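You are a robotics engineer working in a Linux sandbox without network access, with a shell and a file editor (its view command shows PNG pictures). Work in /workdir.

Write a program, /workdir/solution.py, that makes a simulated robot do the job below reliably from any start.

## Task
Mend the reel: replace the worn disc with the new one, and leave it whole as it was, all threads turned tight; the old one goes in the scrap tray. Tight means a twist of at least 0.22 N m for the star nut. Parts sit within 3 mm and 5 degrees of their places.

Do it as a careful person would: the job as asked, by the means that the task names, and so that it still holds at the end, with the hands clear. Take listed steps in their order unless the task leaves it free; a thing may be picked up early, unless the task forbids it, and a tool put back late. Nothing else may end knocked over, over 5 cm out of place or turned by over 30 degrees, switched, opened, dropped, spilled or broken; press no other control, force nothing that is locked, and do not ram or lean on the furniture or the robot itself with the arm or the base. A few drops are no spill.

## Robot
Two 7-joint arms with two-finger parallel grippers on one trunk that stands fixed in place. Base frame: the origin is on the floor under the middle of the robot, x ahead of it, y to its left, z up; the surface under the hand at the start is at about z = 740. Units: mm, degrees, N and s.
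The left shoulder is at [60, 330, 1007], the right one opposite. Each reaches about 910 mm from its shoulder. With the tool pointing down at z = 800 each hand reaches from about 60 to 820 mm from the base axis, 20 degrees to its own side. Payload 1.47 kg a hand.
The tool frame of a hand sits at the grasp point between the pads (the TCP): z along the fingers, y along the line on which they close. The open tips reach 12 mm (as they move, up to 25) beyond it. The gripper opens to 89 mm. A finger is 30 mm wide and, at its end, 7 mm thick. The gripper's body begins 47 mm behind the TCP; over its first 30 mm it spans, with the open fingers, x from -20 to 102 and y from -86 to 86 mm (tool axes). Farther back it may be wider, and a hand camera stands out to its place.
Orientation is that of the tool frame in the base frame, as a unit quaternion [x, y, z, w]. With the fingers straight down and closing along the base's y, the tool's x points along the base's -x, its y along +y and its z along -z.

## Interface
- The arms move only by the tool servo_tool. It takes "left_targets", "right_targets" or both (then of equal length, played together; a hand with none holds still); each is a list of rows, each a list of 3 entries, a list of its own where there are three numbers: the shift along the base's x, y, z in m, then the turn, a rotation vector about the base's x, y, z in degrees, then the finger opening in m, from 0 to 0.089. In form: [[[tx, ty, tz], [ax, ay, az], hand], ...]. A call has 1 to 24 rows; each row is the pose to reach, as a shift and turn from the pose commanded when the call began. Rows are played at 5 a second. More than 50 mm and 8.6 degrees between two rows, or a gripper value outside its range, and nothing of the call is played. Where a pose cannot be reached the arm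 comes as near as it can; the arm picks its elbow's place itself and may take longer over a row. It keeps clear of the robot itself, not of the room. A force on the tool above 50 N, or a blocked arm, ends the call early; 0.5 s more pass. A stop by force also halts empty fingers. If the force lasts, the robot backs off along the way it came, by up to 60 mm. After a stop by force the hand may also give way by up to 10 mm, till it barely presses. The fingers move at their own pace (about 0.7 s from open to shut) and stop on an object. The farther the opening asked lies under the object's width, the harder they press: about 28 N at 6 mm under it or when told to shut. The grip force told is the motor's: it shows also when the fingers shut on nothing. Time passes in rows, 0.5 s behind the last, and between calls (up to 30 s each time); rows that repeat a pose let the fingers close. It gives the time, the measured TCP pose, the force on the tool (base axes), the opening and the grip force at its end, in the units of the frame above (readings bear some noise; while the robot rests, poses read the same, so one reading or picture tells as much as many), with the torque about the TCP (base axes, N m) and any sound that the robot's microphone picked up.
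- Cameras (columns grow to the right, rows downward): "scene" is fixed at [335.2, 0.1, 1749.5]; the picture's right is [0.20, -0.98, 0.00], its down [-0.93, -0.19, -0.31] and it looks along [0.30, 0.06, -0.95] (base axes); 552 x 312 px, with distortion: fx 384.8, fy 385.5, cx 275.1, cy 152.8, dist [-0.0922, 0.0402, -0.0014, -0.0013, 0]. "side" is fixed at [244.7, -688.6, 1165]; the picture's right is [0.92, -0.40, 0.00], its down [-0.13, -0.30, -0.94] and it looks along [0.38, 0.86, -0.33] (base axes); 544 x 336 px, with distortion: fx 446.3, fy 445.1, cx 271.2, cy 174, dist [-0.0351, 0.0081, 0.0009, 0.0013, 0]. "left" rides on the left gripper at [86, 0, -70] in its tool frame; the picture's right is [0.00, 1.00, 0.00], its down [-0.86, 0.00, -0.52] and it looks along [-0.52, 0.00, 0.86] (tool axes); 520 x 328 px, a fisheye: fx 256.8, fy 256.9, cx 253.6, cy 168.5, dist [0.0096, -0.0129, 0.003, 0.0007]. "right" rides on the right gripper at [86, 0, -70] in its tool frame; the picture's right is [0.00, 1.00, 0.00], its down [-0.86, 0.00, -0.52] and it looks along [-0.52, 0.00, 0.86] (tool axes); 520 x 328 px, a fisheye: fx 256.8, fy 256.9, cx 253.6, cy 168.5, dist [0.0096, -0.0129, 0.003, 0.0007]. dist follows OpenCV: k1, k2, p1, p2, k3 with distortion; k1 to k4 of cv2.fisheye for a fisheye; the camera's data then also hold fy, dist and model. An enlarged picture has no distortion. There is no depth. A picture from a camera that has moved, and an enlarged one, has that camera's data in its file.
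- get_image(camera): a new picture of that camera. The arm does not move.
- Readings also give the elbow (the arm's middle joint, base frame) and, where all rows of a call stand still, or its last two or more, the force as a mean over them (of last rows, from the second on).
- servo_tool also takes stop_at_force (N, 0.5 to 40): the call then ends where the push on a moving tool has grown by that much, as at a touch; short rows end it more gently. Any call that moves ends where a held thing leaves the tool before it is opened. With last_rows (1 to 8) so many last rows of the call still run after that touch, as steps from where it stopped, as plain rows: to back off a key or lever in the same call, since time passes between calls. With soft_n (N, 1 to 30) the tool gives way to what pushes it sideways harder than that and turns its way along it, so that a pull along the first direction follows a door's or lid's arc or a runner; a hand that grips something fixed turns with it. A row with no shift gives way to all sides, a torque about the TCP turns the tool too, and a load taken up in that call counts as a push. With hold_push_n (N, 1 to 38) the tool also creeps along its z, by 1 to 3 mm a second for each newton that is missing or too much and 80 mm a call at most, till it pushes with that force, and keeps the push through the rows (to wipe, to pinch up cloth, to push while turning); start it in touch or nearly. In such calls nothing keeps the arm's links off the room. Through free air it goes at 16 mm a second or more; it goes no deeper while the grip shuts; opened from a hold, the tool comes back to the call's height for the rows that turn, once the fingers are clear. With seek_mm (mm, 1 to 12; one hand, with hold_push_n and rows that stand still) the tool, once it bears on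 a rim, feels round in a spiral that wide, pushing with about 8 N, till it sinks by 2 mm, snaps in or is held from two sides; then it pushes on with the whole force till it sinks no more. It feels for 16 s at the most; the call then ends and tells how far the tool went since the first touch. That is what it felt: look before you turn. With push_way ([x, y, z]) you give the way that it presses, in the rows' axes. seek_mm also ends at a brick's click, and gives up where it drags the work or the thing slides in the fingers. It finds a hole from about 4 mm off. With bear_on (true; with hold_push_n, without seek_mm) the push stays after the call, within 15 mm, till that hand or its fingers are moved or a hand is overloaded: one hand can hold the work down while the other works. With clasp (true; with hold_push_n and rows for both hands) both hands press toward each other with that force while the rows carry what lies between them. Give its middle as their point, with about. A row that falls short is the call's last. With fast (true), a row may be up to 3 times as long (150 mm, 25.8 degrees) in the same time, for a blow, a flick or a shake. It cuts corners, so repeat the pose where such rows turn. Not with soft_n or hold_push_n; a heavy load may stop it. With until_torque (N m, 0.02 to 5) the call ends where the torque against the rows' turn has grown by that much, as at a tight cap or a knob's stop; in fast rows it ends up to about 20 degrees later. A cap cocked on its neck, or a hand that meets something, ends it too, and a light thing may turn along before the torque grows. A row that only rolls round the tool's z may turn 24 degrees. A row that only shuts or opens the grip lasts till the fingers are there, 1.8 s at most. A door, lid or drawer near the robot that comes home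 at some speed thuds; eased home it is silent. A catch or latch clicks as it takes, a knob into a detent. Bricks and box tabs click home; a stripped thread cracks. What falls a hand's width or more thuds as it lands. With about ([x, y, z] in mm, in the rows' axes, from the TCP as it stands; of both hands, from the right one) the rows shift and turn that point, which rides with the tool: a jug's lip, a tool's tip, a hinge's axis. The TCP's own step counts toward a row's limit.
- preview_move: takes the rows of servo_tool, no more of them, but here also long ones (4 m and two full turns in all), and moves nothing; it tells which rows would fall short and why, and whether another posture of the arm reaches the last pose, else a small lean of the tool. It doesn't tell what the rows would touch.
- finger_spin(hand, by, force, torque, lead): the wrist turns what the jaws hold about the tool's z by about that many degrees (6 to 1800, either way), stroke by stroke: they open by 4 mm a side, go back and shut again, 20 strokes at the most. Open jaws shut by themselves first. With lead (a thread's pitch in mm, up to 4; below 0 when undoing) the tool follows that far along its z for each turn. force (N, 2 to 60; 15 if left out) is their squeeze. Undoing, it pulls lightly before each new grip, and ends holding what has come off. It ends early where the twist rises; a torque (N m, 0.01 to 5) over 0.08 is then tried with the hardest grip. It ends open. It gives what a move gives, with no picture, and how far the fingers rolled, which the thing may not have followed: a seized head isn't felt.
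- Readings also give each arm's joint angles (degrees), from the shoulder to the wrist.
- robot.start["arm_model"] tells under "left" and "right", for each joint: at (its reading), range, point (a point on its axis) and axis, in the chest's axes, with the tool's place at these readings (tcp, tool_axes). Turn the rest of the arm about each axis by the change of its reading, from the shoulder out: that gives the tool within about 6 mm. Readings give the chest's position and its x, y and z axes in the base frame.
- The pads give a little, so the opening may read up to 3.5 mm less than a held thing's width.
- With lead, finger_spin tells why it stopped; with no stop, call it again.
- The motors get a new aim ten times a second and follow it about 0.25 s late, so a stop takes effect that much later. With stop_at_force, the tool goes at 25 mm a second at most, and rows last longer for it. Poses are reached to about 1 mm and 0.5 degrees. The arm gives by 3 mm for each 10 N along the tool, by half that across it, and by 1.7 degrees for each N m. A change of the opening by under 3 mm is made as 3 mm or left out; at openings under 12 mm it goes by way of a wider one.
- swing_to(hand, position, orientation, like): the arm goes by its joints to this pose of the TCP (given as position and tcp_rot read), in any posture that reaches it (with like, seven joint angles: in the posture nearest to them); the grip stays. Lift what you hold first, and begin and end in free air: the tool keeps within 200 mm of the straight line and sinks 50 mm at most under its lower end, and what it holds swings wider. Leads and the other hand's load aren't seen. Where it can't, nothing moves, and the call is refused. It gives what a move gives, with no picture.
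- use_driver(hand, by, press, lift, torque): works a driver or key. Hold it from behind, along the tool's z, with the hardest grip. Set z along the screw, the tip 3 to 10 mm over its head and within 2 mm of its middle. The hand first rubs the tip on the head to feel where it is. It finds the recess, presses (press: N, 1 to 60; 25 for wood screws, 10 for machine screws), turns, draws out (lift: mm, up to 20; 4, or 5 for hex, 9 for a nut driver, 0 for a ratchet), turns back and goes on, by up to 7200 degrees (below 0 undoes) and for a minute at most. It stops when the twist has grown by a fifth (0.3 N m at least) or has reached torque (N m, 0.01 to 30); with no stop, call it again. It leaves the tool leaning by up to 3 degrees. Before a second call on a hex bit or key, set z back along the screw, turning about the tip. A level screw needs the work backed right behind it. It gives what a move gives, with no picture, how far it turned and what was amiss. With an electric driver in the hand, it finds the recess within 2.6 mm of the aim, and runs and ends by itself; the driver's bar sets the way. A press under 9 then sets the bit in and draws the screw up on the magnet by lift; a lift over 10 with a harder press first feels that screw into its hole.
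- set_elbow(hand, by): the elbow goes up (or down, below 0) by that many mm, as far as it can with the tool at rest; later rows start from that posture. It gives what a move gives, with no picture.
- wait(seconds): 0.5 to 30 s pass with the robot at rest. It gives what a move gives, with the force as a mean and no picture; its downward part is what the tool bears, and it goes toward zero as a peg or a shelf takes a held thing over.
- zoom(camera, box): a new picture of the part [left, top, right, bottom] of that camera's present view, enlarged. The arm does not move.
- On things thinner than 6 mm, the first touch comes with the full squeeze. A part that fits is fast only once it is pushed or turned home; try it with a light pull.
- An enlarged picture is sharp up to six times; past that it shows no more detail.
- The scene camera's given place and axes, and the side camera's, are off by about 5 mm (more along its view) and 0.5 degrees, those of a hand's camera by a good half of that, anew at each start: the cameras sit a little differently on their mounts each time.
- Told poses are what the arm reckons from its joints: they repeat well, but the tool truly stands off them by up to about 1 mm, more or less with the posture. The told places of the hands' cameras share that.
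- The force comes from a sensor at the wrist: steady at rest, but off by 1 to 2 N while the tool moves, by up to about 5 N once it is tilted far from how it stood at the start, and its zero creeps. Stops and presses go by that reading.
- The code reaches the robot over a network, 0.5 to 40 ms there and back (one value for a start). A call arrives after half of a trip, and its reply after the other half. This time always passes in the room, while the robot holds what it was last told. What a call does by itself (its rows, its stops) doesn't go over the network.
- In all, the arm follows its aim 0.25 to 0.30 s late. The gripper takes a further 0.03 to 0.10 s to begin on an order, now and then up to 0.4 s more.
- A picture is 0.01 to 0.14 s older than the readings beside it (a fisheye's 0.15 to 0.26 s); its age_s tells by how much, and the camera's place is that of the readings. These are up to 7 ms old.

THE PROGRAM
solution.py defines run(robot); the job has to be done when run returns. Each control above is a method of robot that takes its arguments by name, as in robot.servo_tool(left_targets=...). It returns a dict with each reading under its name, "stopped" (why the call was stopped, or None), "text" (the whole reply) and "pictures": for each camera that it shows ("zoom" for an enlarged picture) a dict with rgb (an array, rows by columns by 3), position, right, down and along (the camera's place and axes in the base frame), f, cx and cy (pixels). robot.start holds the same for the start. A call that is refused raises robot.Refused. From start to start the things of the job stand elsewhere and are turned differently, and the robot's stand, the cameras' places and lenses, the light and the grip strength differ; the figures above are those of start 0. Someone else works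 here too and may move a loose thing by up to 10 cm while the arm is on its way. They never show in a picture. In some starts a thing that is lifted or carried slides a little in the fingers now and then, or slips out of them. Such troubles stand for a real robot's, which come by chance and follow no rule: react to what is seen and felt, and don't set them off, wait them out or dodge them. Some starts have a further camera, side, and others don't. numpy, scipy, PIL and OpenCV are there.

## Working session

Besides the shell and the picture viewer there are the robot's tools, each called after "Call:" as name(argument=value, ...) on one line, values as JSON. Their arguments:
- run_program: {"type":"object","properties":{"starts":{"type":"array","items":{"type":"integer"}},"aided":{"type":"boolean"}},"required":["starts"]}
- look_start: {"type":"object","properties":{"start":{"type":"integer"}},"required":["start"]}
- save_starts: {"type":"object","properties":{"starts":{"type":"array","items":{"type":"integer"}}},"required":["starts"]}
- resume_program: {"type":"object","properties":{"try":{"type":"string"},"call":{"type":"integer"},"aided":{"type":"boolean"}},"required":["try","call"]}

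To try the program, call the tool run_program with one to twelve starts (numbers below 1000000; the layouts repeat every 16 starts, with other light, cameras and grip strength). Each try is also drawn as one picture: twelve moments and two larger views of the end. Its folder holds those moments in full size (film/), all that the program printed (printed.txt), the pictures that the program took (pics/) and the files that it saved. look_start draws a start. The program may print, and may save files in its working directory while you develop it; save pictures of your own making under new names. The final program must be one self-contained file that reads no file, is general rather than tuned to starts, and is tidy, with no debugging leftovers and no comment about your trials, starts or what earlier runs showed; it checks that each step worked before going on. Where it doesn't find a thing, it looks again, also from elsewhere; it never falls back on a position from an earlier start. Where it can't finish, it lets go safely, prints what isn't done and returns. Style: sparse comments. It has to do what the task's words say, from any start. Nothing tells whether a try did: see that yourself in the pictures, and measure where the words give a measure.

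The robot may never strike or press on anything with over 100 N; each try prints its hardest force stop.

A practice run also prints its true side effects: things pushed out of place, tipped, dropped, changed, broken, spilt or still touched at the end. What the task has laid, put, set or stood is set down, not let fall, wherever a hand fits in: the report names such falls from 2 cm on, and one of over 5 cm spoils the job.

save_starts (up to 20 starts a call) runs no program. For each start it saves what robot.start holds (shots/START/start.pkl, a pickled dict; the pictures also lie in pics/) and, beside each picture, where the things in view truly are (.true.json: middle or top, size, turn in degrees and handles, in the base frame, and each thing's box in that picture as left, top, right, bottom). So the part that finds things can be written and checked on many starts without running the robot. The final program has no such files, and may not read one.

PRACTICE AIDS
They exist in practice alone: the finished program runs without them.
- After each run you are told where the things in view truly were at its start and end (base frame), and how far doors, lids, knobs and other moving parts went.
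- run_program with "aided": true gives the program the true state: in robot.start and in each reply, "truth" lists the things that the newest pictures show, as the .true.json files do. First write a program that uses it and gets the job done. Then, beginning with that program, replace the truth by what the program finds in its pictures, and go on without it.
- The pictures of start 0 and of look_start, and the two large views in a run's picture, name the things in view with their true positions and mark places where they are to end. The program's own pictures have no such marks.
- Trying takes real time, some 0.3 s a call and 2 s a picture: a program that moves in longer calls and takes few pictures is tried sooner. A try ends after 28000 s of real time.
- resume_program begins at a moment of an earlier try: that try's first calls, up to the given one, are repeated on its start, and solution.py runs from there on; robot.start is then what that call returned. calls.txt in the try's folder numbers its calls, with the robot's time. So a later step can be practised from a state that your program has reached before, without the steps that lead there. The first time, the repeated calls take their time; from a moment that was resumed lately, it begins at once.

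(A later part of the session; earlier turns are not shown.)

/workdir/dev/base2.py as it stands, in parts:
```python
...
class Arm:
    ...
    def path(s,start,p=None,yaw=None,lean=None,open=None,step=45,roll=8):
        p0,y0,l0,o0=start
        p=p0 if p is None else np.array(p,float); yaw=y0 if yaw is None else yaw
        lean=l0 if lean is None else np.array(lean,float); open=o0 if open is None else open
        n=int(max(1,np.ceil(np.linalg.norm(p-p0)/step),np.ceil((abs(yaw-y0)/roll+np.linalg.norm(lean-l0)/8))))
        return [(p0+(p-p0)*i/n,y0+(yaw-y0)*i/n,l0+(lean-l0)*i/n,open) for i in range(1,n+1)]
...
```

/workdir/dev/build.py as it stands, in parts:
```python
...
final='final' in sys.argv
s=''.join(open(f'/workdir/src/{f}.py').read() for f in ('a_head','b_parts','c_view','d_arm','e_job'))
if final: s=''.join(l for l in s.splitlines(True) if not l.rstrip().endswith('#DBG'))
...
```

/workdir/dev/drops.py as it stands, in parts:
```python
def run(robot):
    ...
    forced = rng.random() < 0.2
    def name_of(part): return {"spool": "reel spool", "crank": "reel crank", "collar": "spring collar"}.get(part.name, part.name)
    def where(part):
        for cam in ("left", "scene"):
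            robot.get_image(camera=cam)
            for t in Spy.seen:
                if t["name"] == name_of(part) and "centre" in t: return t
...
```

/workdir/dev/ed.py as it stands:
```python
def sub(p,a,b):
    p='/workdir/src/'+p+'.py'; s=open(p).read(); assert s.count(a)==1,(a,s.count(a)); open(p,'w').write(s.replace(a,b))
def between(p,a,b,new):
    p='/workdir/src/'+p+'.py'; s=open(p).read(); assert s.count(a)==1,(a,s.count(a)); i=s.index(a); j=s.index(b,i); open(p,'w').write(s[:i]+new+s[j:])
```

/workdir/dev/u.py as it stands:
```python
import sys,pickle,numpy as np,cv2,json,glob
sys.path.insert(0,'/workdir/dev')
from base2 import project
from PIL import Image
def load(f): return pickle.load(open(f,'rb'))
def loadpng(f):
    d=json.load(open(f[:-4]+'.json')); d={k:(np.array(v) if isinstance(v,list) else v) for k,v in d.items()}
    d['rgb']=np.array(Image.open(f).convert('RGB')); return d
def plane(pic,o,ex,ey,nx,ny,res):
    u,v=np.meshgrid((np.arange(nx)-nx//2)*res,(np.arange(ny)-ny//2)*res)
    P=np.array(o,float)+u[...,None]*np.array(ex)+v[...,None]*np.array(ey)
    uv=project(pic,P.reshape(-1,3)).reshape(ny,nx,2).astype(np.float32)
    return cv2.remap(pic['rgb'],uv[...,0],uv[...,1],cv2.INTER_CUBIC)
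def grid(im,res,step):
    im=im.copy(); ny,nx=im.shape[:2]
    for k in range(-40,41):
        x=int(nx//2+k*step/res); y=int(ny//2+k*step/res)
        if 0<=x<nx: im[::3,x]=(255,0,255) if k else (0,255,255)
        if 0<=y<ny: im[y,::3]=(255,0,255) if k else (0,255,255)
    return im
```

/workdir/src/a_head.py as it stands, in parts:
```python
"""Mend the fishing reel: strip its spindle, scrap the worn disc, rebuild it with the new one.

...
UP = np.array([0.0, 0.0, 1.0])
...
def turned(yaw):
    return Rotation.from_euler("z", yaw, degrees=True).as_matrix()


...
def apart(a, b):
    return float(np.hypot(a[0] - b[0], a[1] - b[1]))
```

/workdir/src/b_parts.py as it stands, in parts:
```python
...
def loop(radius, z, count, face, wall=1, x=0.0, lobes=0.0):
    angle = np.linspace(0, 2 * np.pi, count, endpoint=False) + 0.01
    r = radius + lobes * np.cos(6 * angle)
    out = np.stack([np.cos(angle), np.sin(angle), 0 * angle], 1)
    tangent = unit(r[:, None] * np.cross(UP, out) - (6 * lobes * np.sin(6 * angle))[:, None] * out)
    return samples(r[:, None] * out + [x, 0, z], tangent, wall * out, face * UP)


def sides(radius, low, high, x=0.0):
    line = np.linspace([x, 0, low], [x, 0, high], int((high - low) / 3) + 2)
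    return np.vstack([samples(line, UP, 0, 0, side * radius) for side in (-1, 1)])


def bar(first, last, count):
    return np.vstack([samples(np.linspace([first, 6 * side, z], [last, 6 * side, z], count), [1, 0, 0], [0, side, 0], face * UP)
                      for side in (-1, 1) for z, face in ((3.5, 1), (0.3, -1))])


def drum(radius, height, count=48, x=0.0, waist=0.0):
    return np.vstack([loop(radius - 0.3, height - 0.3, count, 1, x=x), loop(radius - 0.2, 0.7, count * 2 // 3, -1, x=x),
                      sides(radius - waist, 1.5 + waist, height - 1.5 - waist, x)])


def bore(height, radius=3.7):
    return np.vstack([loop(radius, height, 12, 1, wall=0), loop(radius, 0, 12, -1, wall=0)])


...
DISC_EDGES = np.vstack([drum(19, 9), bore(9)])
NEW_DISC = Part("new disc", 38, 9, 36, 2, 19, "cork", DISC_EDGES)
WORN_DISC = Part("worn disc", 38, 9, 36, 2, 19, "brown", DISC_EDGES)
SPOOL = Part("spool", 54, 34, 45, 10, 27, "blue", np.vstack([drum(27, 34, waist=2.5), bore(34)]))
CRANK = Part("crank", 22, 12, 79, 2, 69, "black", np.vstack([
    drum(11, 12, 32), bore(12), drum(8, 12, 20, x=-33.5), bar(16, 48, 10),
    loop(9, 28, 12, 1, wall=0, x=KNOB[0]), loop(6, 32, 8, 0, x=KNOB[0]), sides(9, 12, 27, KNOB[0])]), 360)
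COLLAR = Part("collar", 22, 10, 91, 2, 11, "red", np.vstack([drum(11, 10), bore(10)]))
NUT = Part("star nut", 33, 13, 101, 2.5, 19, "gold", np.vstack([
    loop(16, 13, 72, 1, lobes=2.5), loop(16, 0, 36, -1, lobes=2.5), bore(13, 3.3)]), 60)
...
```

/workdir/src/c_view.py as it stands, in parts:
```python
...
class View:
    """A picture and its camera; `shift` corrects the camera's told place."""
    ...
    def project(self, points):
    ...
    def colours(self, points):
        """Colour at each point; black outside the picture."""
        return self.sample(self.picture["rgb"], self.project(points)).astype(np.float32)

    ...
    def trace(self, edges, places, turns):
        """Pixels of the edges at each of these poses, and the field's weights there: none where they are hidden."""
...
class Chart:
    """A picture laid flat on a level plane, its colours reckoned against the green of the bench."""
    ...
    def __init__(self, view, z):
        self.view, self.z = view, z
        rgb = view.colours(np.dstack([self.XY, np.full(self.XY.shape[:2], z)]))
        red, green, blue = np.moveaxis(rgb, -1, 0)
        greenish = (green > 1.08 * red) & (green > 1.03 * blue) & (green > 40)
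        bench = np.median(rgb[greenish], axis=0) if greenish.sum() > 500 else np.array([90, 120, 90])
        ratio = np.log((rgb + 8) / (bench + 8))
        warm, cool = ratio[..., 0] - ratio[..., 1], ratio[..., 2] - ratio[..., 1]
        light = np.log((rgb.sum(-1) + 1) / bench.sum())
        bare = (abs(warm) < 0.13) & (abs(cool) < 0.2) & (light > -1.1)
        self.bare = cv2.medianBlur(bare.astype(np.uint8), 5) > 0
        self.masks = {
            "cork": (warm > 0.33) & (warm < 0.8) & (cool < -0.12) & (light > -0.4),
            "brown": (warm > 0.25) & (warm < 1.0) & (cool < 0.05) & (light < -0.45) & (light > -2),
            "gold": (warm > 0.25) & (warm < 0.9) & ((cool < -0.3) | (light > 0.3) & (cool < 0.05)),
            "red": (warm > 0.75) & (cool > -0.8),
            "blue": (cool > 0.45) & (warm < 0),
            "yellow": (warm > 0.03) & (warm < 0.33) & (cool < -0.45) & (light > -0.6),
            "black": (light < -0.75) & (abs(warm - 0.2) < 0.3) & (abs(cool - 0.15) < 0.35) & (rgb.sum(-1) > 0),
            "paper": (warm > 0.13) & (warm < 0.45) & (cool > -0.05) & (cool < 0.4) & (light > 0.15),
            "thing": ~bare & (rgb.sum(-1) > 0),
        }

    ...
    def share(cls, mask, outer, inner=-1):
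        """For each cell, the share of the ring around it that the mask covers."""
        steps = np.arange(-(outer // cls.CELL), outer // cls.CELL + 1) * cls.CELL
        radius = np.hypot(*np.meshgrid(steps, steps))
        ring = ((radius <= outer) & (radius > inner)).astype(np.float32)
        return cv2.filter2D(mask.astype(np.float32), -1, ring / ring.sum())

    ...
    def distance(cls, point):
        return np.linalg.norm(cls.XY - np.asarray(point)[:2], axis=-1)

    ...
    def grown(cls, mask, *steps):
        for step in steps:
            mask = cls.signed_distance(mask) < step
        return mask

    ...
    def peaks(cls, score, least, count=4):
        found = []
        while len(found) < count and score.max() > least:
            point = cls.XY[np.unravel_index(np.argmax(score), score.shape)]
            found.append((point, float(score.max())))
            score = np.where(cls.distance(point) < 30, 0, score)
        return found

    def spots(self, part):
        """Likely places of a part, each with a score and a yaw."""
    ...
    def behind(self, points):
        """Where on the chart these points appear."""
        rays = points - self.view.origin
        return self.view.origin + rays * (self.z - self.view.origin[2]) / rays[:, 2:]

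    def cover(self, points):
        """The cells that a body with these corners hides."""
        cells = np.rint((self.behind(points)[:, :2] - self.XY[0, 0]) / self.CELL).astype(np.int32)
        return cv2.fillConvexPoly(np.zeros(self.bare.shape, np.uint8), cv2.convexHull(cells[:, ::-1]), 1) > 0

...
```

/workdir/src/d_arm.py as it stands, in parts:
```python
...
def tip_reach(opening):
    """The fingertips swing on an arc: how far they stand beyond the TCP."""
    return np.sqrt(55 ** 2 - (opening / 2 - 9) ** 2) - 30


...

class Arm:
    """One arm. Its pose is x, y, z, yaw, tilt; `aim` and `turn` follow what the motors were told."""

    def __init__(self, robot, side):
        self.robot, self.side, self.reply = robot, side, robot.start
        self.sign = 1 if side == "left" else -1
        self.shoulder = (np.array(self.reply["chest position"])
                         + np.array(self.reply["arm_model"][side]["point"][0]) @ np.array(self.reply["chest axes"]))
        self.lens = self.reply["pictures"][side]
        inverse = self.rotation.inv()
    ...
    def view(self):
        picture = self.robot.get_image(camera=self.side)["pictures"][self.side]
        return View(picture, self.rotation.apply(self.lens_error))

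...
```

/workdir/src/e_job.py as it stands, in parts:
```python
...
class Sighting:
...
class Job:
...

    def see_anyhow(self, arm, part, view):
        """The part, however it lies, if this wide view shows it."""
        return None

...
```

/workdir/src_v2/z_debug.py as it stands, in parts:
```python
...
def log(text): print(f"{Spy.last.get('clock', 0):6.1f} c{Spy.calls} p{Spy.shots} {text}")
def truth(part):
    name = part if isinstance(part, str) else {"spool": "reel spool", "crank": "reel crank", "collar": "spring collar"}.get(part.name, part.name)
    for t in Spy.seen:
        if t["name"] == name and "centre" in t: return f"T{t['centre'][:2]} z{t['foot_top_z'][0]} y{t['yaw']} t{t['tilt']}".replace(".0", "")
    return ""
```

View /workdir/v.png

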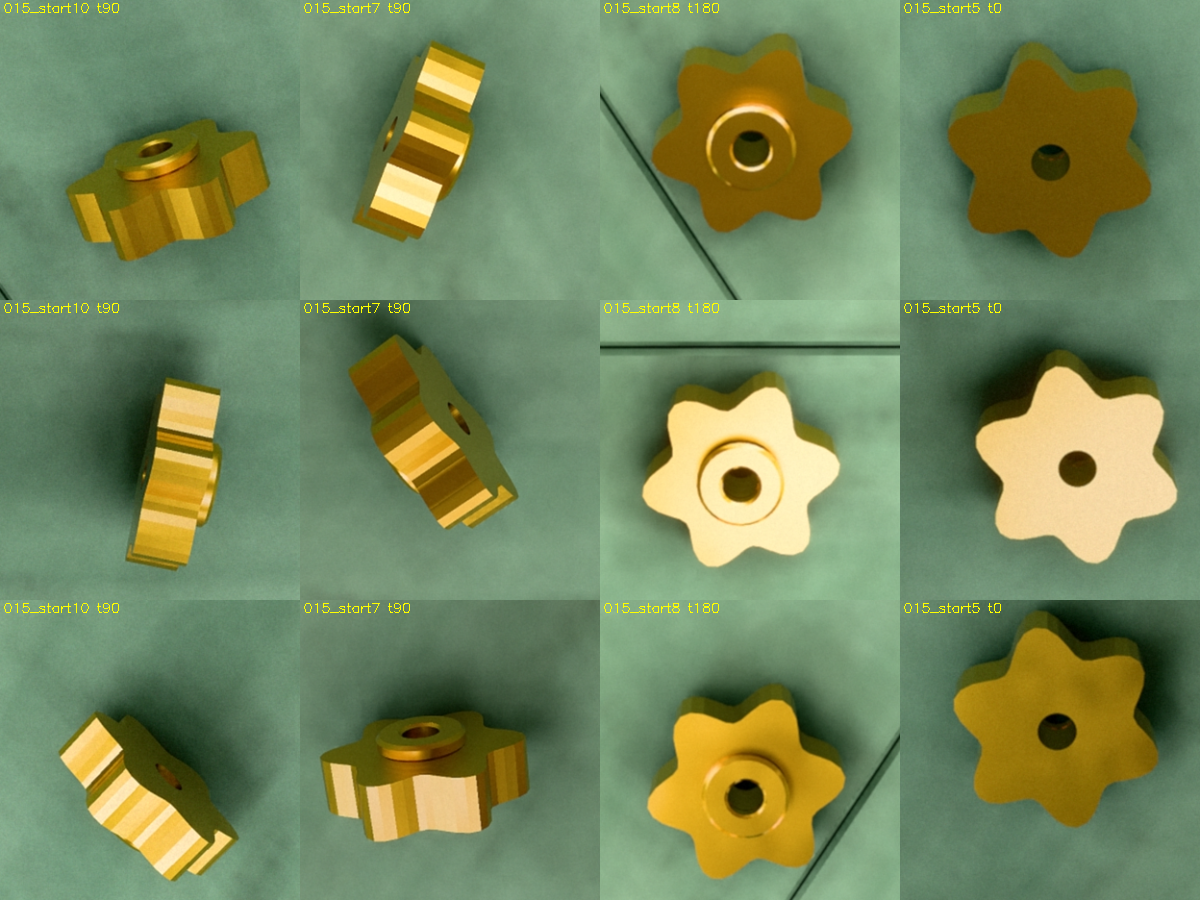

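```bash
cd /workdir && cat > /tmp/s.py <<'E'
import sys,glob,pickle,cv2,numpy as np
rows=[]
for p in ('spoo','coll','worn'):
  got={0:[],180:[]}
  for f in sorted(glob.glob(f'runs/01[45]*/d_{p}_60.pkl')):
    d=pickle.load(open(f,'rb')); t=d['truth']; im=d['zoom']['rgb']; h=im.shape[0]
    if t['tilt'] not in got or len(got[t['tilt']])>=3: continue
    k=h//4 if p=='coll' else h//6
    im=cv2.resize(im[k:-k,k:-k],(220,220),interpolation=cv2.INTER_AREA).copy()
    if p=='worn': im=(255*(im/255)**0.6).astype(np.uint8)
    cv2.putText(im,f[5:16]+' t%d'%t['tilt'],(3,12),0,0.45,(255,255,0),1)
    got[t['tilt']].append(im)
  rows.append(np.hstack(got[0]+got[180]))
cv2.imwrite('v.png',np.vstack(rows)[...,::-1])
E
python3 /tmp/s.py
```

```text
(no output)
```

View /workdir/v.png

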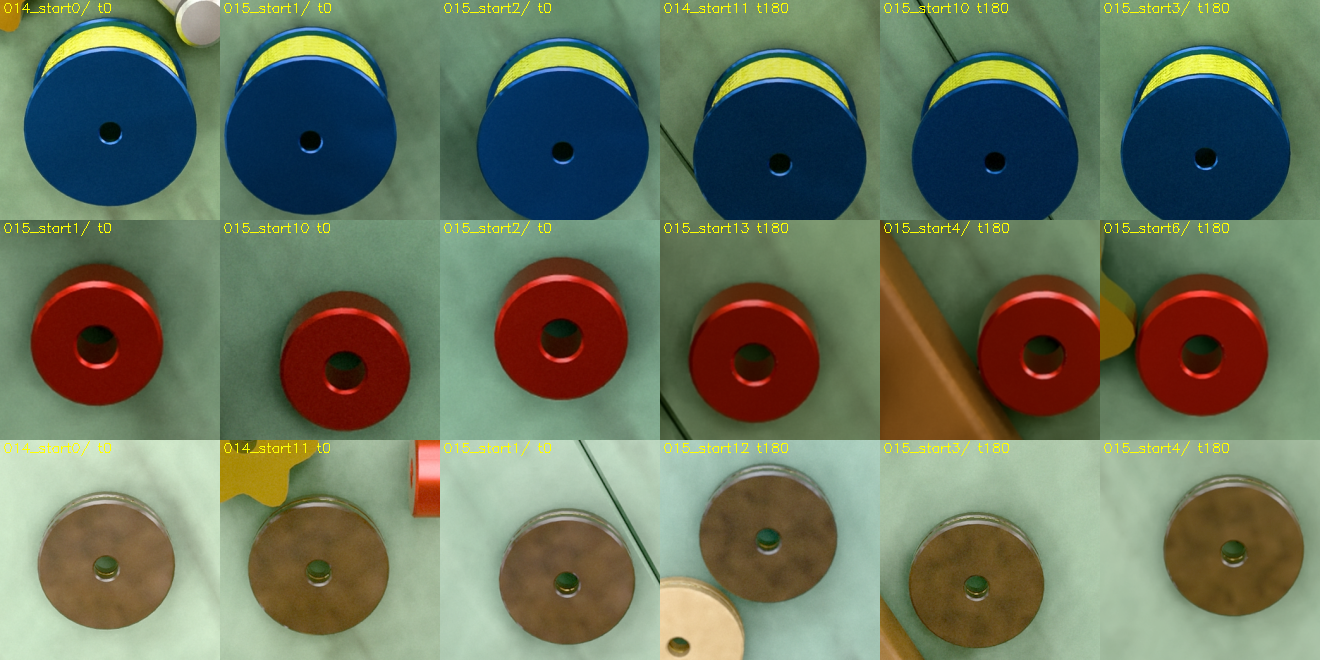

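```bash
cd /workdir && cat > dev/dd.py <<'E'
from u import *
import time
exec(''.join(open(f'/workdir/src/{f}.py').read() for f in ('a_head','b_parts','c_view','d_arm','e_job')))
np.set_printoptions(precision=2, suppress=True, linewidth=200)
PN={'star nut':NUT,'spring collar':COLLAR,'reel crank':CRANK,'reel spool':SPOOL,'worn disc':WORN_DISC,'new disc':NEW_DISC}
def tile(ims,cols,size,out='v.png'):
    w,h=(size,size) if np.isscalar(size) else size
    M=np.zeros((h*((len(ims)+cols-1)//cols),w*cols,3),np.uint8)
    for k,i in enumerate(ims): M[(k//cols)*h:(k//cols+1)*h,(k%cols)*w:(k%cols+1)*w]=cv2.resize(i,(w,h),interpolation=cv2.INTER_AREA)
    Image.fromarray(M).save(out)
def draw(view,part,place,R,txt=''):
    im=view.picture['rgb'].copy()
    px,w=view.trace(part.edges,place[None],R[None])
    for (u,v),k in zip(px[0],w[0]):
        if k.any(): cv2.circle(im,(int(round(u)),int(round(v))),2,(255,0,255),-1)
    cv2.putText(im,txt,(5,25),0,0.9,(255,255,255),2); return im
E
cat > /tmp/s.py <<'E'
import sys; sys.path.insert(0,'dev')
from dd import *
out={}
for f in sorted(glob.glob('runs/01[45]*/d_*.pkl')):
    d=load(f); v=View(d['wide'],d['shift'])
    rgb=v.colours(np.dstack([Chart.XY,np.full(Chart.XY.shape[:2],745)])); red,green,blue=np.moveaxis(rgb,-1,0)
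    g=(green>1.08*red)&(green>1.03*blue)&(green>40); bench=np.median(rgb[g],axis=0)
    def add(n,P):
        px=v.project(P)
        if px[:,1].max()>195 or px.min()<3 or px[:,0].max()>515: return
        c=np.median(v.colours(P[None])[0],axis=0); r=np.log((c+8)/(bench+8)); out.setdefault(n,[]).append([r[0]-r[1],r[2]-r[1],np.log((c.sum()+1)/bench.sum())])
    a=np.arange(12)*np.pi/6; ring=np.stack([np.cos(a),np.sin(a),0*a],1)
    for t in d['all']:
        if t['name'] in PN and 'centre' in t and t['tilt'] in (0,1,180) and t['foot_top_z'][0]<770:
            p=PN[t['name']]; c=np.array(t['centre'],float)
            if p is CRANK:
                k=c+turned(t['yaw'])@[46,0,0]; k[2]=770; add('knob',k+3*ring)
                k=c+turned(t['yaw'])@[16,0,0]; k[2]=744; add('bar',k+3*ring)
            else: c[2]=t['foot_top_z'][1]; add(t['name'],c+ring*p.width*0.33)
    for s in (-1,1): add('base',np.array([*d['axis'],756])+[-20,50*s,0]+3*ring)
    add('plate',np.array([*d['axis'],764])+[-34,0,0]+2*ring)
    if d['tray'] is not None: add('tray',np.array([*d['tray'],744])+20*ring)
for n,o in out.items():
    o=np.array(o); print(f'{n:14s}',len(o),*[np.percentile(o[:,i],[0,3,50,97,100]) for i in range(3)])
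pickle.dump(out,open('/tmp/cols.pkl','wb'))
im=np.full((600,1300,3),255,np.uint8); cols={'star nut':(220,170,0),'spring collar':(255,0,0),'knob':(0,0,0),'bar':(150,150,150),'reel spool':(0,0,255),'worn disc':(90,50,0),'new disc':(0,200,200),'base':(255,0,255),'plate':(0,160,0),'tray':(255,150,150)}
for n,o in out.items():
    for w,c,l in o:
        cv2.circle(im,(int(200+w*200),int(250-c*160)),2,cols[n],-1); cv2.circle(im,(int(850+w*200),int(200-l*160)),2,cols[n],-1)
for k in np.arange(-2,2.1,0.5):
    cv2.putText(im,'%.1f'%k,(int(200+k*200),590),0,0.4,(0,0,0)); cv2.putText(im,'%.1f'%k,(int(850+k*200),575),0,0.4,(0,0,0)); cv2.putText(im,'%.1f'%k,(0,int(250-k*160)),0,0.4,(0,0,0)); cv2.putText(im,'%.1f'%k,(660,int(200-k*160)),0,0.4,(0,0,0))
for i,(n,c) in enumerate(cols.items()): cv2.putText(im,n,(520,20+16*i),0,0.5,c)
Image.fromarray(im).save('v.png')
E
python3 /tmp/s.py
```

```text
star nut       109 [0.23 0.39 0.52 0.63 0.66] [-1.99 -1.92 -1.61 -0.08  0.02] [-0.74 -0.62 -0.17  0.77  0.86]
base           232 [-1.42 -1.1   0.67  0.79  0.85] [-1.34 -1.02 -0.42  0.82  0.88] [-1.52 -1.45 -0.51 -0.04  0.79]
new disc       88 [0.47 0.48 0.53 0.6  0.62] [-0.49 -0.43 -0.34 -0.28 -0.18] [-0.21 -0.03  0.33  0.51  0.6 ]
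knob           18 [0.21 0.22 0.33 0.63 0.63] [-0.13 -0.08  0.15  0.24  0.26] [-2.56 -2.52 -0.98 -0.34 -0.3 ]
bar            19 [0.2  0.21 0.26 0.41 0.44] [0.02 0.07 0.2  0.27 0.27] [-1.88 -1.2   0.27  0.88  0.93]
plate          129 [-1.54 -1.31  0.3   0.53  0.65] [-0.87 -0.2   0.22  0.79  0.85] [-3.81 -3.18 -1.67  0.01  0.88]
reel spool     38 [-1.55 -1.51 -1.11 -0.67 -0.33] [0.72 0.74 0.81 0.92 0.93] [-1.46 -1.39 -0.77  0.3   0.54]
worn disc      33 [0.29 0.33 0.57 0.74 0.75] [-0.82 -0.75 -0.47  0.18  0.18] [-1.74 -1.6  -1.34 -0.21 -0.16]
tray           41 [1.07 1.08 1.22 1.39 1.46] [-0.07 -0.05  0.06  0.15  0.18] [-0.29 -0.27 -0.07  0.12  0.23]
spring collar  76 [-1.04  1.06  1.88  2.08  2.18] [-0.82 -0.79 -0.36  0.17  0.85] [-1.46 -1.27 -0.67  0.4   0.46]
```

View /workdir/v.png

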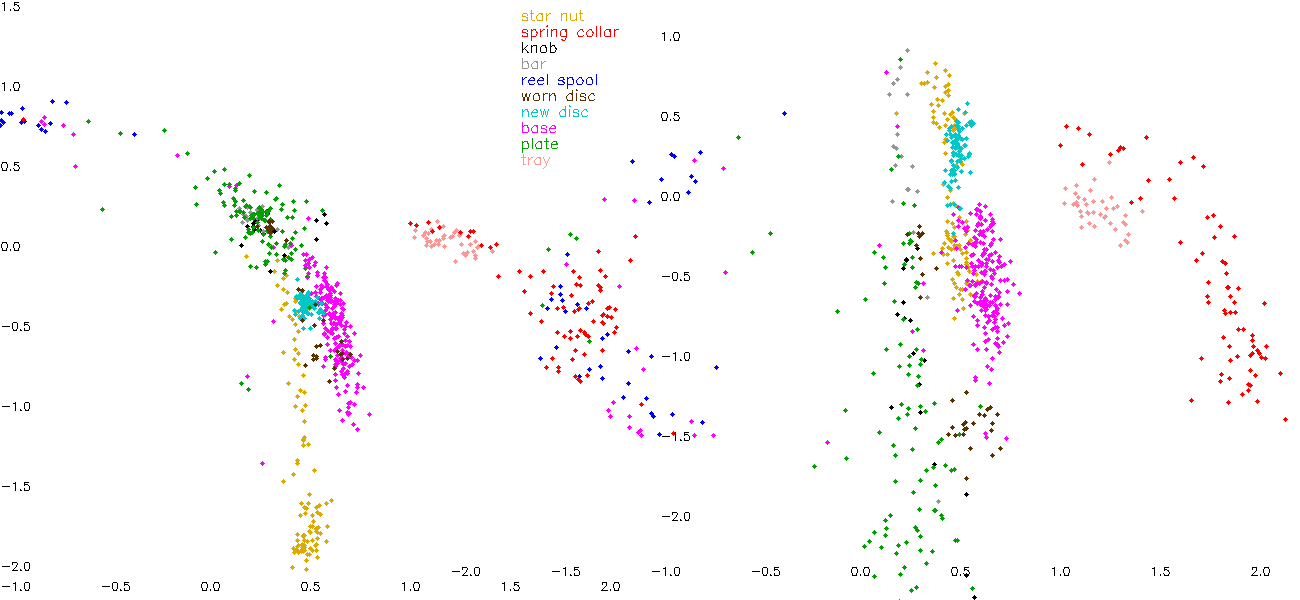

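```bash
cd /workdir && cat > /tmp/s.py <<'E'
import sys; sys.path.insert(0,'dev')
from dd import *
ims=[]
def fingers(opening):
    return [np.array([(x, side * (opening / 2 + thick), tip_reach(opening) - up) for x in (-17, 17) for up, thick in ((-2, -2), (-2, 10), (50, -2), (50, 42))]) for side in (-1,1)]
for f,op in (('runs/015_start5/d_cran_60.pkl',89),('runs/015_start9/d_worn_180.pkl',89),('runs/015_start13/pics/086_left.png',36),('runs/015_start13/pics/138_left.png',68)):
    pic=load(f)['wide'] if f.endswith('pkl') else loadpng(f); v=View(pic); im=pic['rgb'].copy()
    r,dn,al=v.axes; Y=r; X=-0.857*dn-0.515*al; Z=-0.515*dn+0.857*al; R=np.stack([X,Y,Z],1); tcp=v.origin-R@[86,0,-70]
    for P in fingers(op):
        cv2.polylines(im,[cv2.convexHull(v.project(tcp+P@R.T).astype(np.int32))],True,(255,0,255))
    ims.append(im)
tile(ims,2,(650,410))
E
python3 /tmp/s.py
```

```text
(no output)
```

View /workdir/v.png

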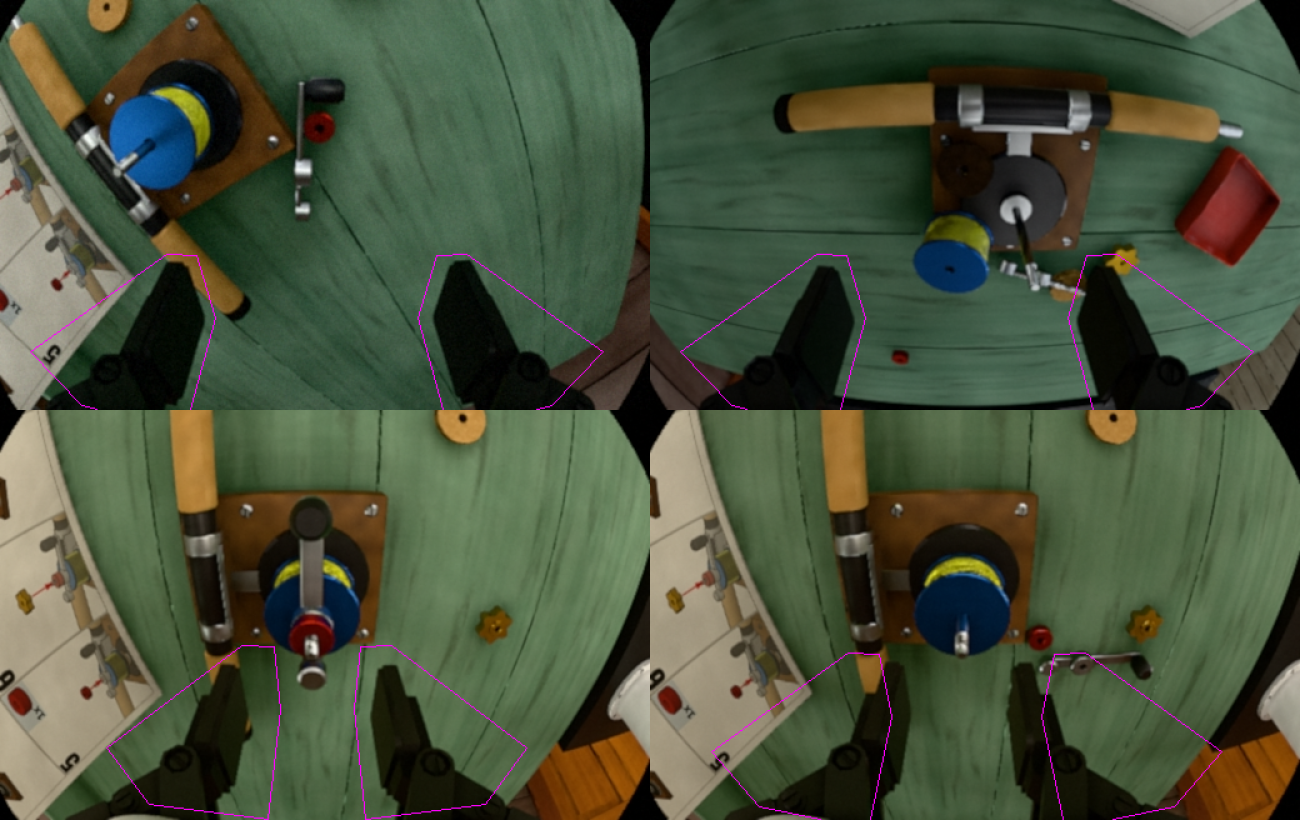

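```bash
cd /workdir && cp -r src src_v3 && python3 - <<'E'
import sys; sys.path.insert(0,'dev')
from ed import *
between('c_view','        self.masks = {','    @classmethod\n    def share','''        self.masks = {
            "cork": (warm > 0.36) & (warm < 0.75) & (cool < -0.12) & (cool > -0.7) & (light > -0.3),
            "dark": (warm > 0.17) & (warm < 0.92) & (light < 1.3 * np.minimum(cool, 0) - 0.1) & (rgb.sum(-1) > 0),
            "gold": (warm > 0.2) & (warm < 0.75) & ((cool < -0.9) | (light > 0.55 + 0.6 * cool) & (cool < 0.05)),
            "red": warm > 0.92,
            "blue": (cool > 0.45) & (warm < 0),
            "yellow": (warm > 0.03) & (warm < 0.33) & (cool < -0.45) & (light > -0.6),
            "paper": (warm > 0.13) & (warm < 0.45) & (cool > -0.05) & (cool < 0.4) & (light > 0.15),
        }
        self.masks["blue or yellow"] = self.masks["blue"] | self.masks["yellow"]

''')
between('c_view','    def spots(self, part):','    def behind','''    def spots(self, part, bonus=0.0):
        """Likely places of a part's mark, each with a score."""
        mask, radius = self.masks[part.colour], part.width / 2
        return self.peaks(self.share(mask, 0.7 * radius) - self.share(mask, radius + 20, radius + 10)
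                          - self.share(self.masks["paper"], 60) + bonus, 0.2)

''')
between('b_parts','@dataclass(frozen=True','TRAY_SIZE','''@dataclass(frozen=True, eq=False)
class Part:
    name: str
    width: float        # between the pads
    height: float       # of its top face
    seat: float         # of its underside over the bench, when it is in the reel
    hold: float         # of the fingertips over its underside
    extent: float       # radius that takes in all of it
    colour: str
    edges: np.ndarray
    period: float = 0   # of its outline in yaw; parts with none are round, and alike on both faces

    @property
    def middle(self):
        return UP * self.height / 2

    @property
    def mark(self):
        """The point that bears its colour."""
        return KNOB if self.period == 360 else self.middle

    def turns(self):
        """All the ways in which it may lie, coarsely."""
        if self.period == 360:
            angles = itertools.product(range(0, 360, 4), (-24, -12, 0, 12, 24), range(0, 360, 30))
            return Rotation.from_euler("ZYX", list(angles), degrees=True).as_matrix()
        angles = [(way, lean, spin) for lean in range(0, 181 if self.period else 91, 10)
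                  for spin in range(0, int(self.period) or 1, 12)
                  for way in np.linspace(0, 360, 1 + int(30 * np.sin(np.radians(lean))), endpoint=False)]
        return Rotation.from_euler("ZYZ", angles, degrees=True).as_matrix()


KNOB = np.array([60.5, 0, 19])
DISC_EDGES = np.vstack([drum(19, 9), bore(9)])
NEW_DISC = Part("new disc", 38, 9, 36, 2, 19, "cork", DISC_EDGES)
WORN_DISC = Part("worn disc", 38, 9, 36, 2, 19, "dark", DISC_EDGES)
SPOOL = Part("spool", 54, 34, 45, 10, 27, "blue or yellow", np.vstack([drum(27, 34, waist=2.5), bore(34)]))
CRANK = Part("crank", 22, 12, 79, 2, 69, "dark", np.vstack([
    drum(11, 12, 32), bore(12), drum(8, 12, 20, x=-33.5), bar(16, 48, 10),
    loop(9, 28, 12, 1, wall=0, x=KNOB[0]), loop(6, 32, 8, 0, x=KNOB[0]), sides(9, 12, 27, KNOB[0])]), 360)
COLLAR = Part("collar", 22, 10, 91, 2, 11, "red", np.vstack([drum(11, 10), bore(10)]))
NUT = Part("star nut", 33, 13, 101, 2.5, 19, "gold", np.vstack([
    loop(16, 13, 72, 1, lobes=2.5), loop(16, 3, 60, -1, lobes=2.5), loop(7.8, 0.3, 32, -1, wall=0), bore(13, 3.3)]), 60)

''')
E
cat > dev/t9.py <<'E'
from dd import *
import collections
ranks=collections.defaultdict(list); bad=[]
for f in sorted(glob.glob('runs/01[45]*/d_*.pkl'))[::1]:
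    d=load(f); v=View(d['wide'],d['shift']); ch=Chart(v,d['bench']+10)
    bare=np.unpackbits(d['bare'])[:ch.bare.size].reshape(ch.bare.shape)>0
    for t in d['all']:
        if t['name'] not in PN or 'centre' not in t: continue
        p=PN[t['name']]; c=np.array(t['centre'],float)
        if apart(c,d['axis'])<20 and c[2]>775: continue
        if p is CRANK: c=c+turned(t['yaw'])@[46,0,0]
        px=v.project(c)
        if px[1]>195 or px.min()<12 or px[0]>505: continue
        bonus=0.5*Chart.share(bare,p.width/2+10)-0.5
        s=ch.spots(p,bonus*0-0.25*Chart.share(~ch.bare,p.width/2+20,p.width/2+10)); cb=ch.behind(c[None])[0]
        r=[i for i,(q,_) in enumerate(s) if apart(q,cb)<(20 if p in (CRANK,SPOOL) else 12)]
        ranks[p.name].append(r[0] if r else 9)
        if not r or r[0]>1:
            im=v.picture['rgb'].copy(); cv2.circle(im,tuple(px.astype(int)),25,(0,255,255),1)
            for q,sc in s: cv2.putText(im,'%.2f'%sc,tuple(v.project([*q,ch.z]).astype(int)),0,0.5,(255,0,255),2)
            cv2.putText(im,p.name+f[7:24],(5,320),0,0.7,(255,255,255),2); bad.append(im)
for n,r in ranks.items(): print(n,sorted(collections.Counter(r).items()))
print(len(bad)); tile(bad[::max(1,len(bad)//16)][:16],4,(390,246))
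E
cd /workdir && time python3 dev/t9.py
```

```text
collar [(0, 110), (1, 3), (9, 3)]
star nut [(0, 131), (1, 4)]
new disc [(0, 82), (1, 6), (3, 1), (9, 2)]
crank [(0, 30), (1, 14), (2, 7), (3, 4), (9, 19)]
spool [(0, 55), (1, 1)]
worn disc [(0, 30), (9, 9)]
45
real	0m43.312s
user	0m40.631s
sys	0m3.126s
```

View /workdir/v.png

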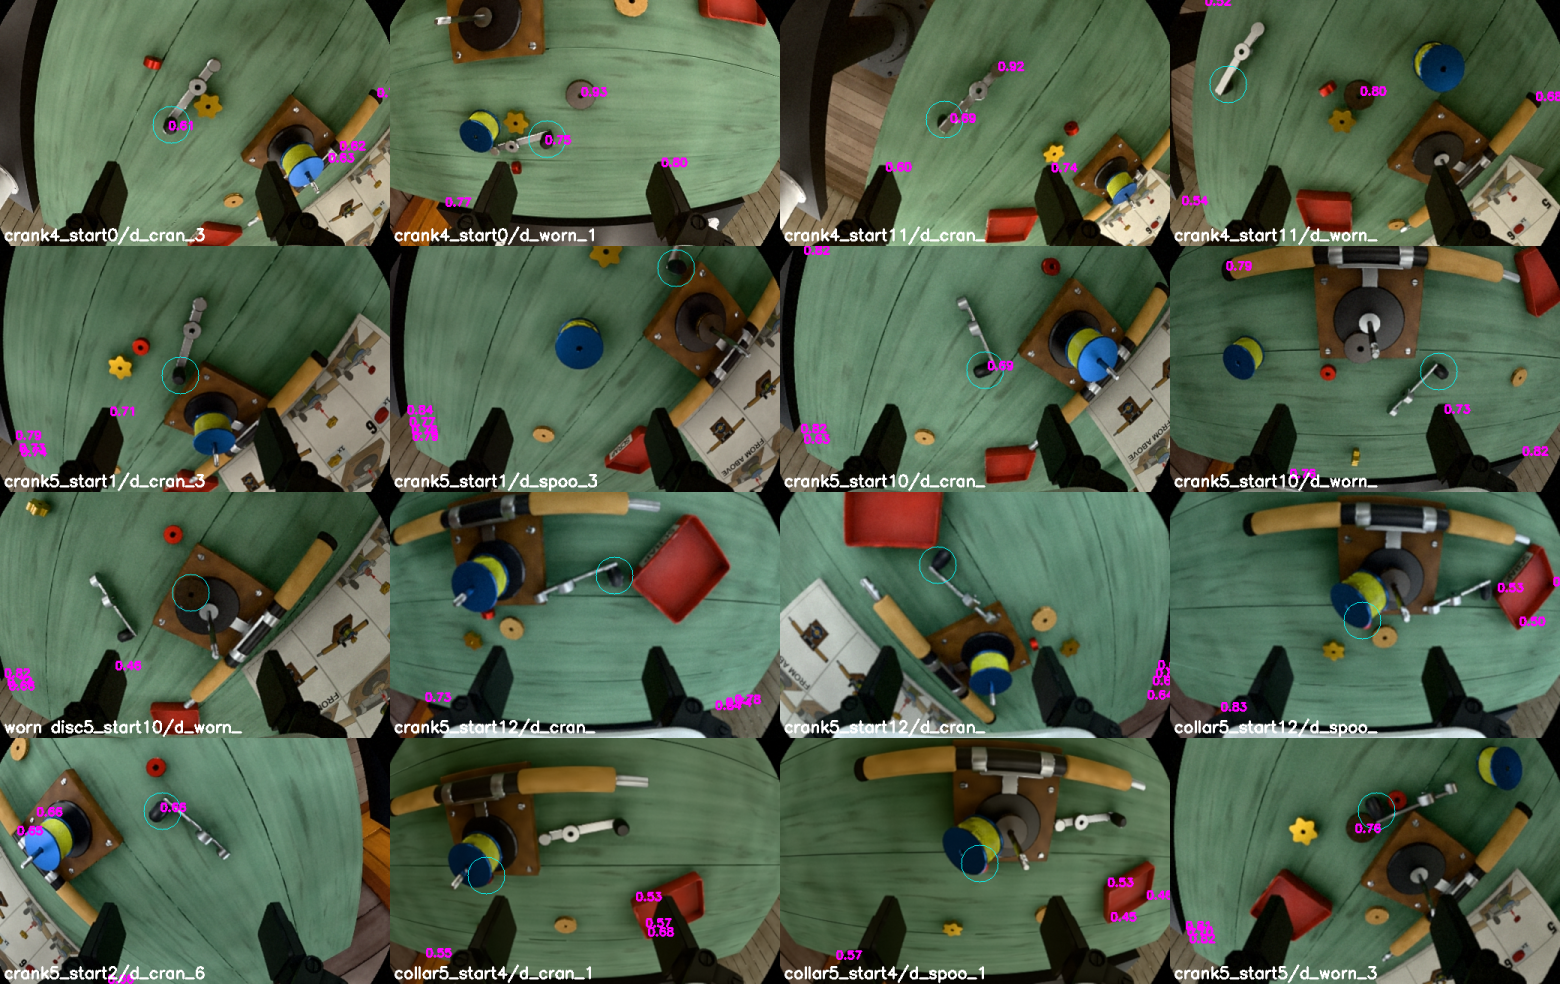

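```bash
cd /workdir && python3 - <<'E'
import sys; sys.path.insert(0,'dev')
from ed import *
sub('c_view','''"dark": (warm > 0.17) & (warm < 0.92) & (light < 1.3 * np.minimum(cool, 0) - 0.1) & (rgb.sum(-1) > 0),''',
'''"dark": (warm < 0.92) & (cool < 0.45) & (light < 1.3 * np.minimum(cool, 0) - np.where(warm > 0.17, 0.1, 0.9)),''')
sub('e_job','''    def see_anyhow(self, arm, part, view):
''','''    def candidates(self, part, view, fingers):
        """Points in a wide view that may be a part's mark: of its colour, new there, and near where it last was."""
        chart = Chart(view, self.bench + 10)
        bonus = 0.3 * Chart.share(self.bare, 10) - Chart.distance(view.origin) / (view.origin[2] - chart.z) / 6
        if part in self.last:
            bonus -= Chart.distance(self.last[part].place) / 1000
        for other, found in self.last.items():
            if other is not part:
                bonus -= 0.4 * (Chart.distance(chart.behind([found.place + found.turn @ other.mark])[0]) < other.width / 2)
        hidden = Chart.grown(chart.cover(fingers[0]) | chart.cover(fingers[1]), 6) | ~Chart.grown(chart.seen, -10)
        bonus -= hidden | ~Chart.grown(self.bare, 100, -110) | (self.card_gap < 0)
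        return [np.append(spot, chart.z) for spot, _ in chart.spots(part, bonus)]

    def see_anyhow(self, arm, part, view):
''')
sub('c_view','''        self.bare = cv2.medianBlur''','''        self.seen = rgb.sum(-1) > 0
        self.bare = cv2.medianBlur''')
sub('c_view','''        rays = points - self.view.origin
''','''        rays = np.array(points) - self.view.origin
''')
sub('d_arm','''class Arm:
''','''def finger_corners(opening):
    return np.array([[(x, side * (opening / 2 + thick), tip_reach(opening) - up) for x in (-17, 17)
                      for up, thick in ((-2, -2), (-2, 10), (50, -2), (50, 42))] for side in (-1, 1)])


class Arm:
''')
E
cat >> dev/dd.py <<'E'
def fake(d):
    j=Job.__new__(Job); j.bench=d['bench']; j.axis=d['axis']; j.tray=None; j.crank_yaw=-90; j.last={}; j.fallen=set(); j.tried=[]
    j.bare=np.unpackbits(d['bare'])[:Chart.XY[...,0].size].reshape(Chart.XY.shape[:2])>0
    j.card_gap=np.where(Chart.XY[...,0]>d['axis'][0]+150,-5.,100.)
    for t in d['all']:
        if t['name'] in PN and 'centre' in t:
            p=PN[t['name']]; c=np.array(t['centre'],float); R=turned(t['yaw'])
            j.last[p]=Sighting(c-R@([14,0,15] if p is CRANK else p.middle),R)
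    return j
def fingers_of(v,op=89):
    r,dn,al=v.axes; R=np.stack([-0.857*dn-0.515*al,r,-0.515*dn+0.857*al],1); tcp=v.origin-R@[86,0,-70]
    return tcp+finger_corners(op)@R.T
E
cat > dev/t9.py <<'E'
from dd import *
import collections
ranks=collections.defaultdict(list); bad=[]; rng=np.random.default_rng(0)
for f in sorted(glob.glob('runs/01[45]*/d_*.pkl'))[::1]:
    d=load(f); v=View(d['wide'],d['shift']); ch=Chart(v,d['bench']+10)
    for t in d['all']:
        if t['name'] not in PN or 'centre' not in t: continue
        p=PN[t['name']]; c=np.array(t['centre'],float)
        if len(sys.argv)>1 and p.name[:4] not in sys.argv: continue
        if apart(c,d['axis'])<20 and c[2]>775: continue
        j=fake(d); j.last[p]=Sighting(np.append((c[:2]+d['axis'])/2,900),np.eye(3))
        if p is CRANK: c=c+turned(t['yaw'])@[46,0,0]
        px=v.project(c)
        if px[1]>195 or px.min()<12 or px[0]>505: continue
        s=j.candidates(p,v,fingers_of(v)); cb=ch.behind(c[None])[0]
        r=[i for i,q in enumerate(s) if apart(q,cb)<(22 if p in (CRANK,SPOOL) else 12)]
        ranks[p.name].append(r[0] if r else 9)
        if not r or r[0]>1:
            im=v.picture['rgb'].copy(); cv2.circle(im,tuple(px.astype(int)),25,(0,255,255),1)
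            for i,q in enumerate(s): cv2.putText(im,'%d'%i,tuple(v.project(q).astype(int)),0,0.6,(255,0,255),2)
            cv2.putText(im,p.name+f[7:24],(5,320),0,0.7,(255,255,255),2); bad.append(im)
for n,r in ranks.items(): print(n,sorted(collections.Counter(r).items()))
print(len(bad)); tile(bad[::max(1,len(bad)//16)][:16],4,(390,246))
E
time python3 dev/t9.py
```

```text
collar [(0, 113), (1, 1), (2, 1), (3, 1)]
star nut [(0, 134), (1, 1)]
new disc [(0, 76), (1, 5), (2, 4), (3, 2), (9, 4)]
crank [(0, 67), (1, 6), (2, 1)]
spool [(0, 56)]
worn disc [(0, 31), (1, 1), (2, 2), (9, 5)]
20
real	1m24.711s
user	1m19.005s
sys	0m6.754s
```

View /workdir/v.png

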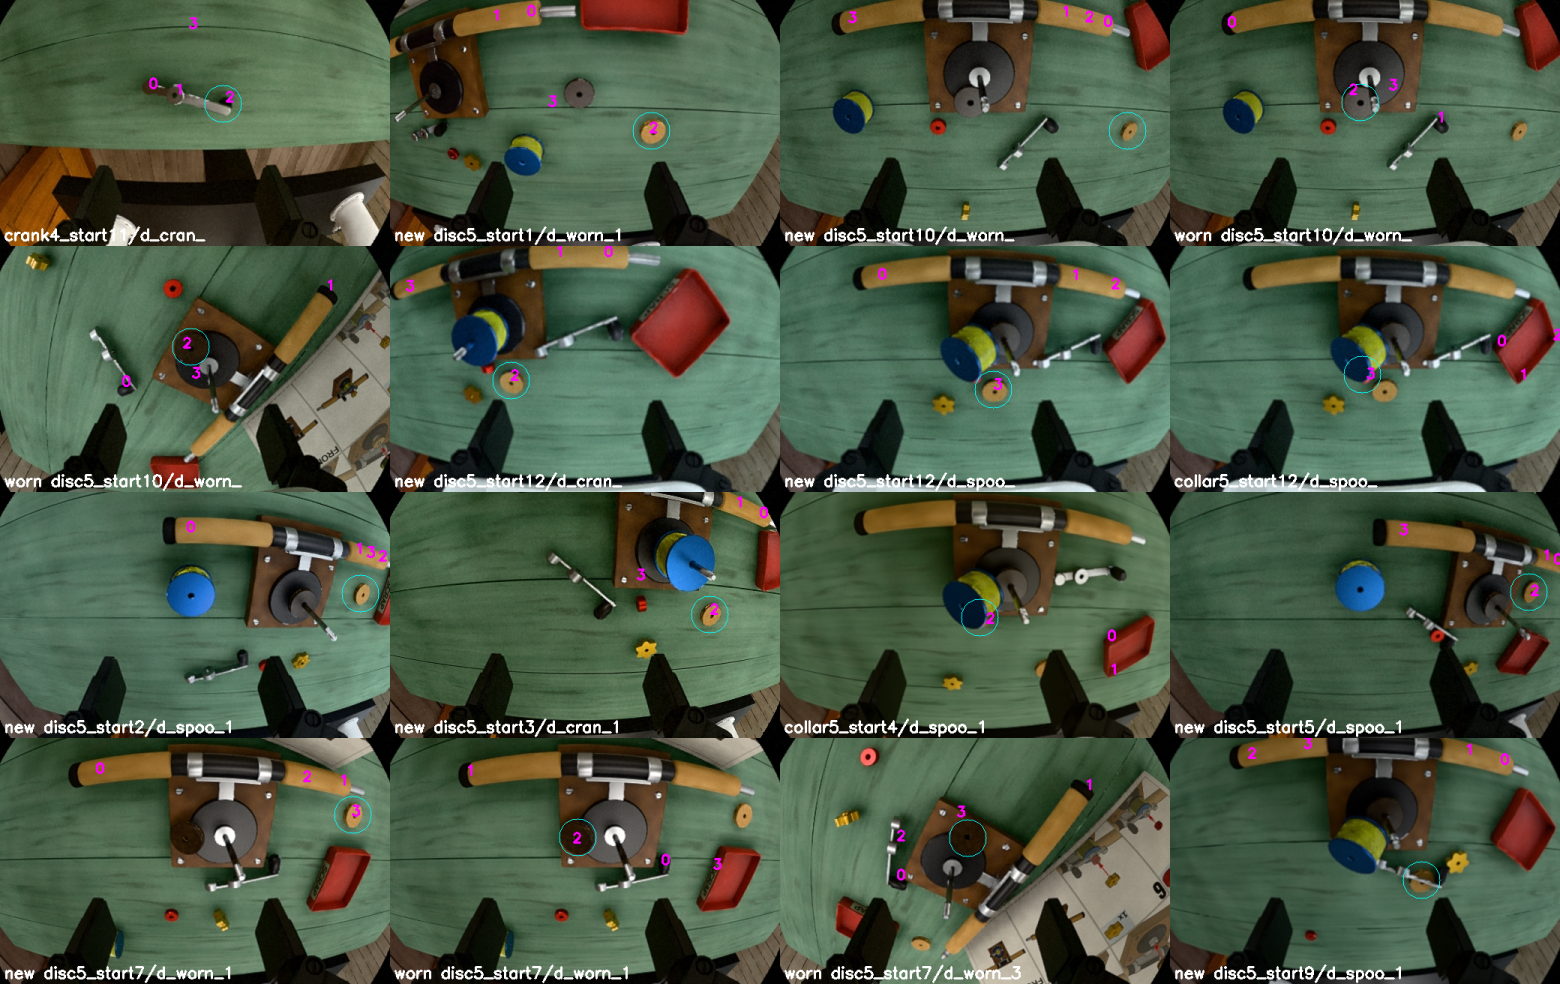

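```bash
cd /workdir && cat > /tmp/s.py <<'E'
import sys; sys.path.insert(0,'dev')
from dd import *
ims=[]
for f in ('runs/015_start10/d_worn_180.pkl','runs/015_start7/d_worn_180.pkl'):
    d=load(f); pic=dict(d['wide']); pic['position']=pic['position']+d['shift']
    im=plane(pic,[d['axis'][0]+50,d['axis'][1],769],[0,-1,0],[-1,0,0],1300,400,0.4); ims.append(grid(im,0.4,25))
Image.fromarray(np.vstack(ims)).save('v.png')
E
python3 /tmp/s.py
```

```text
(no output)
```

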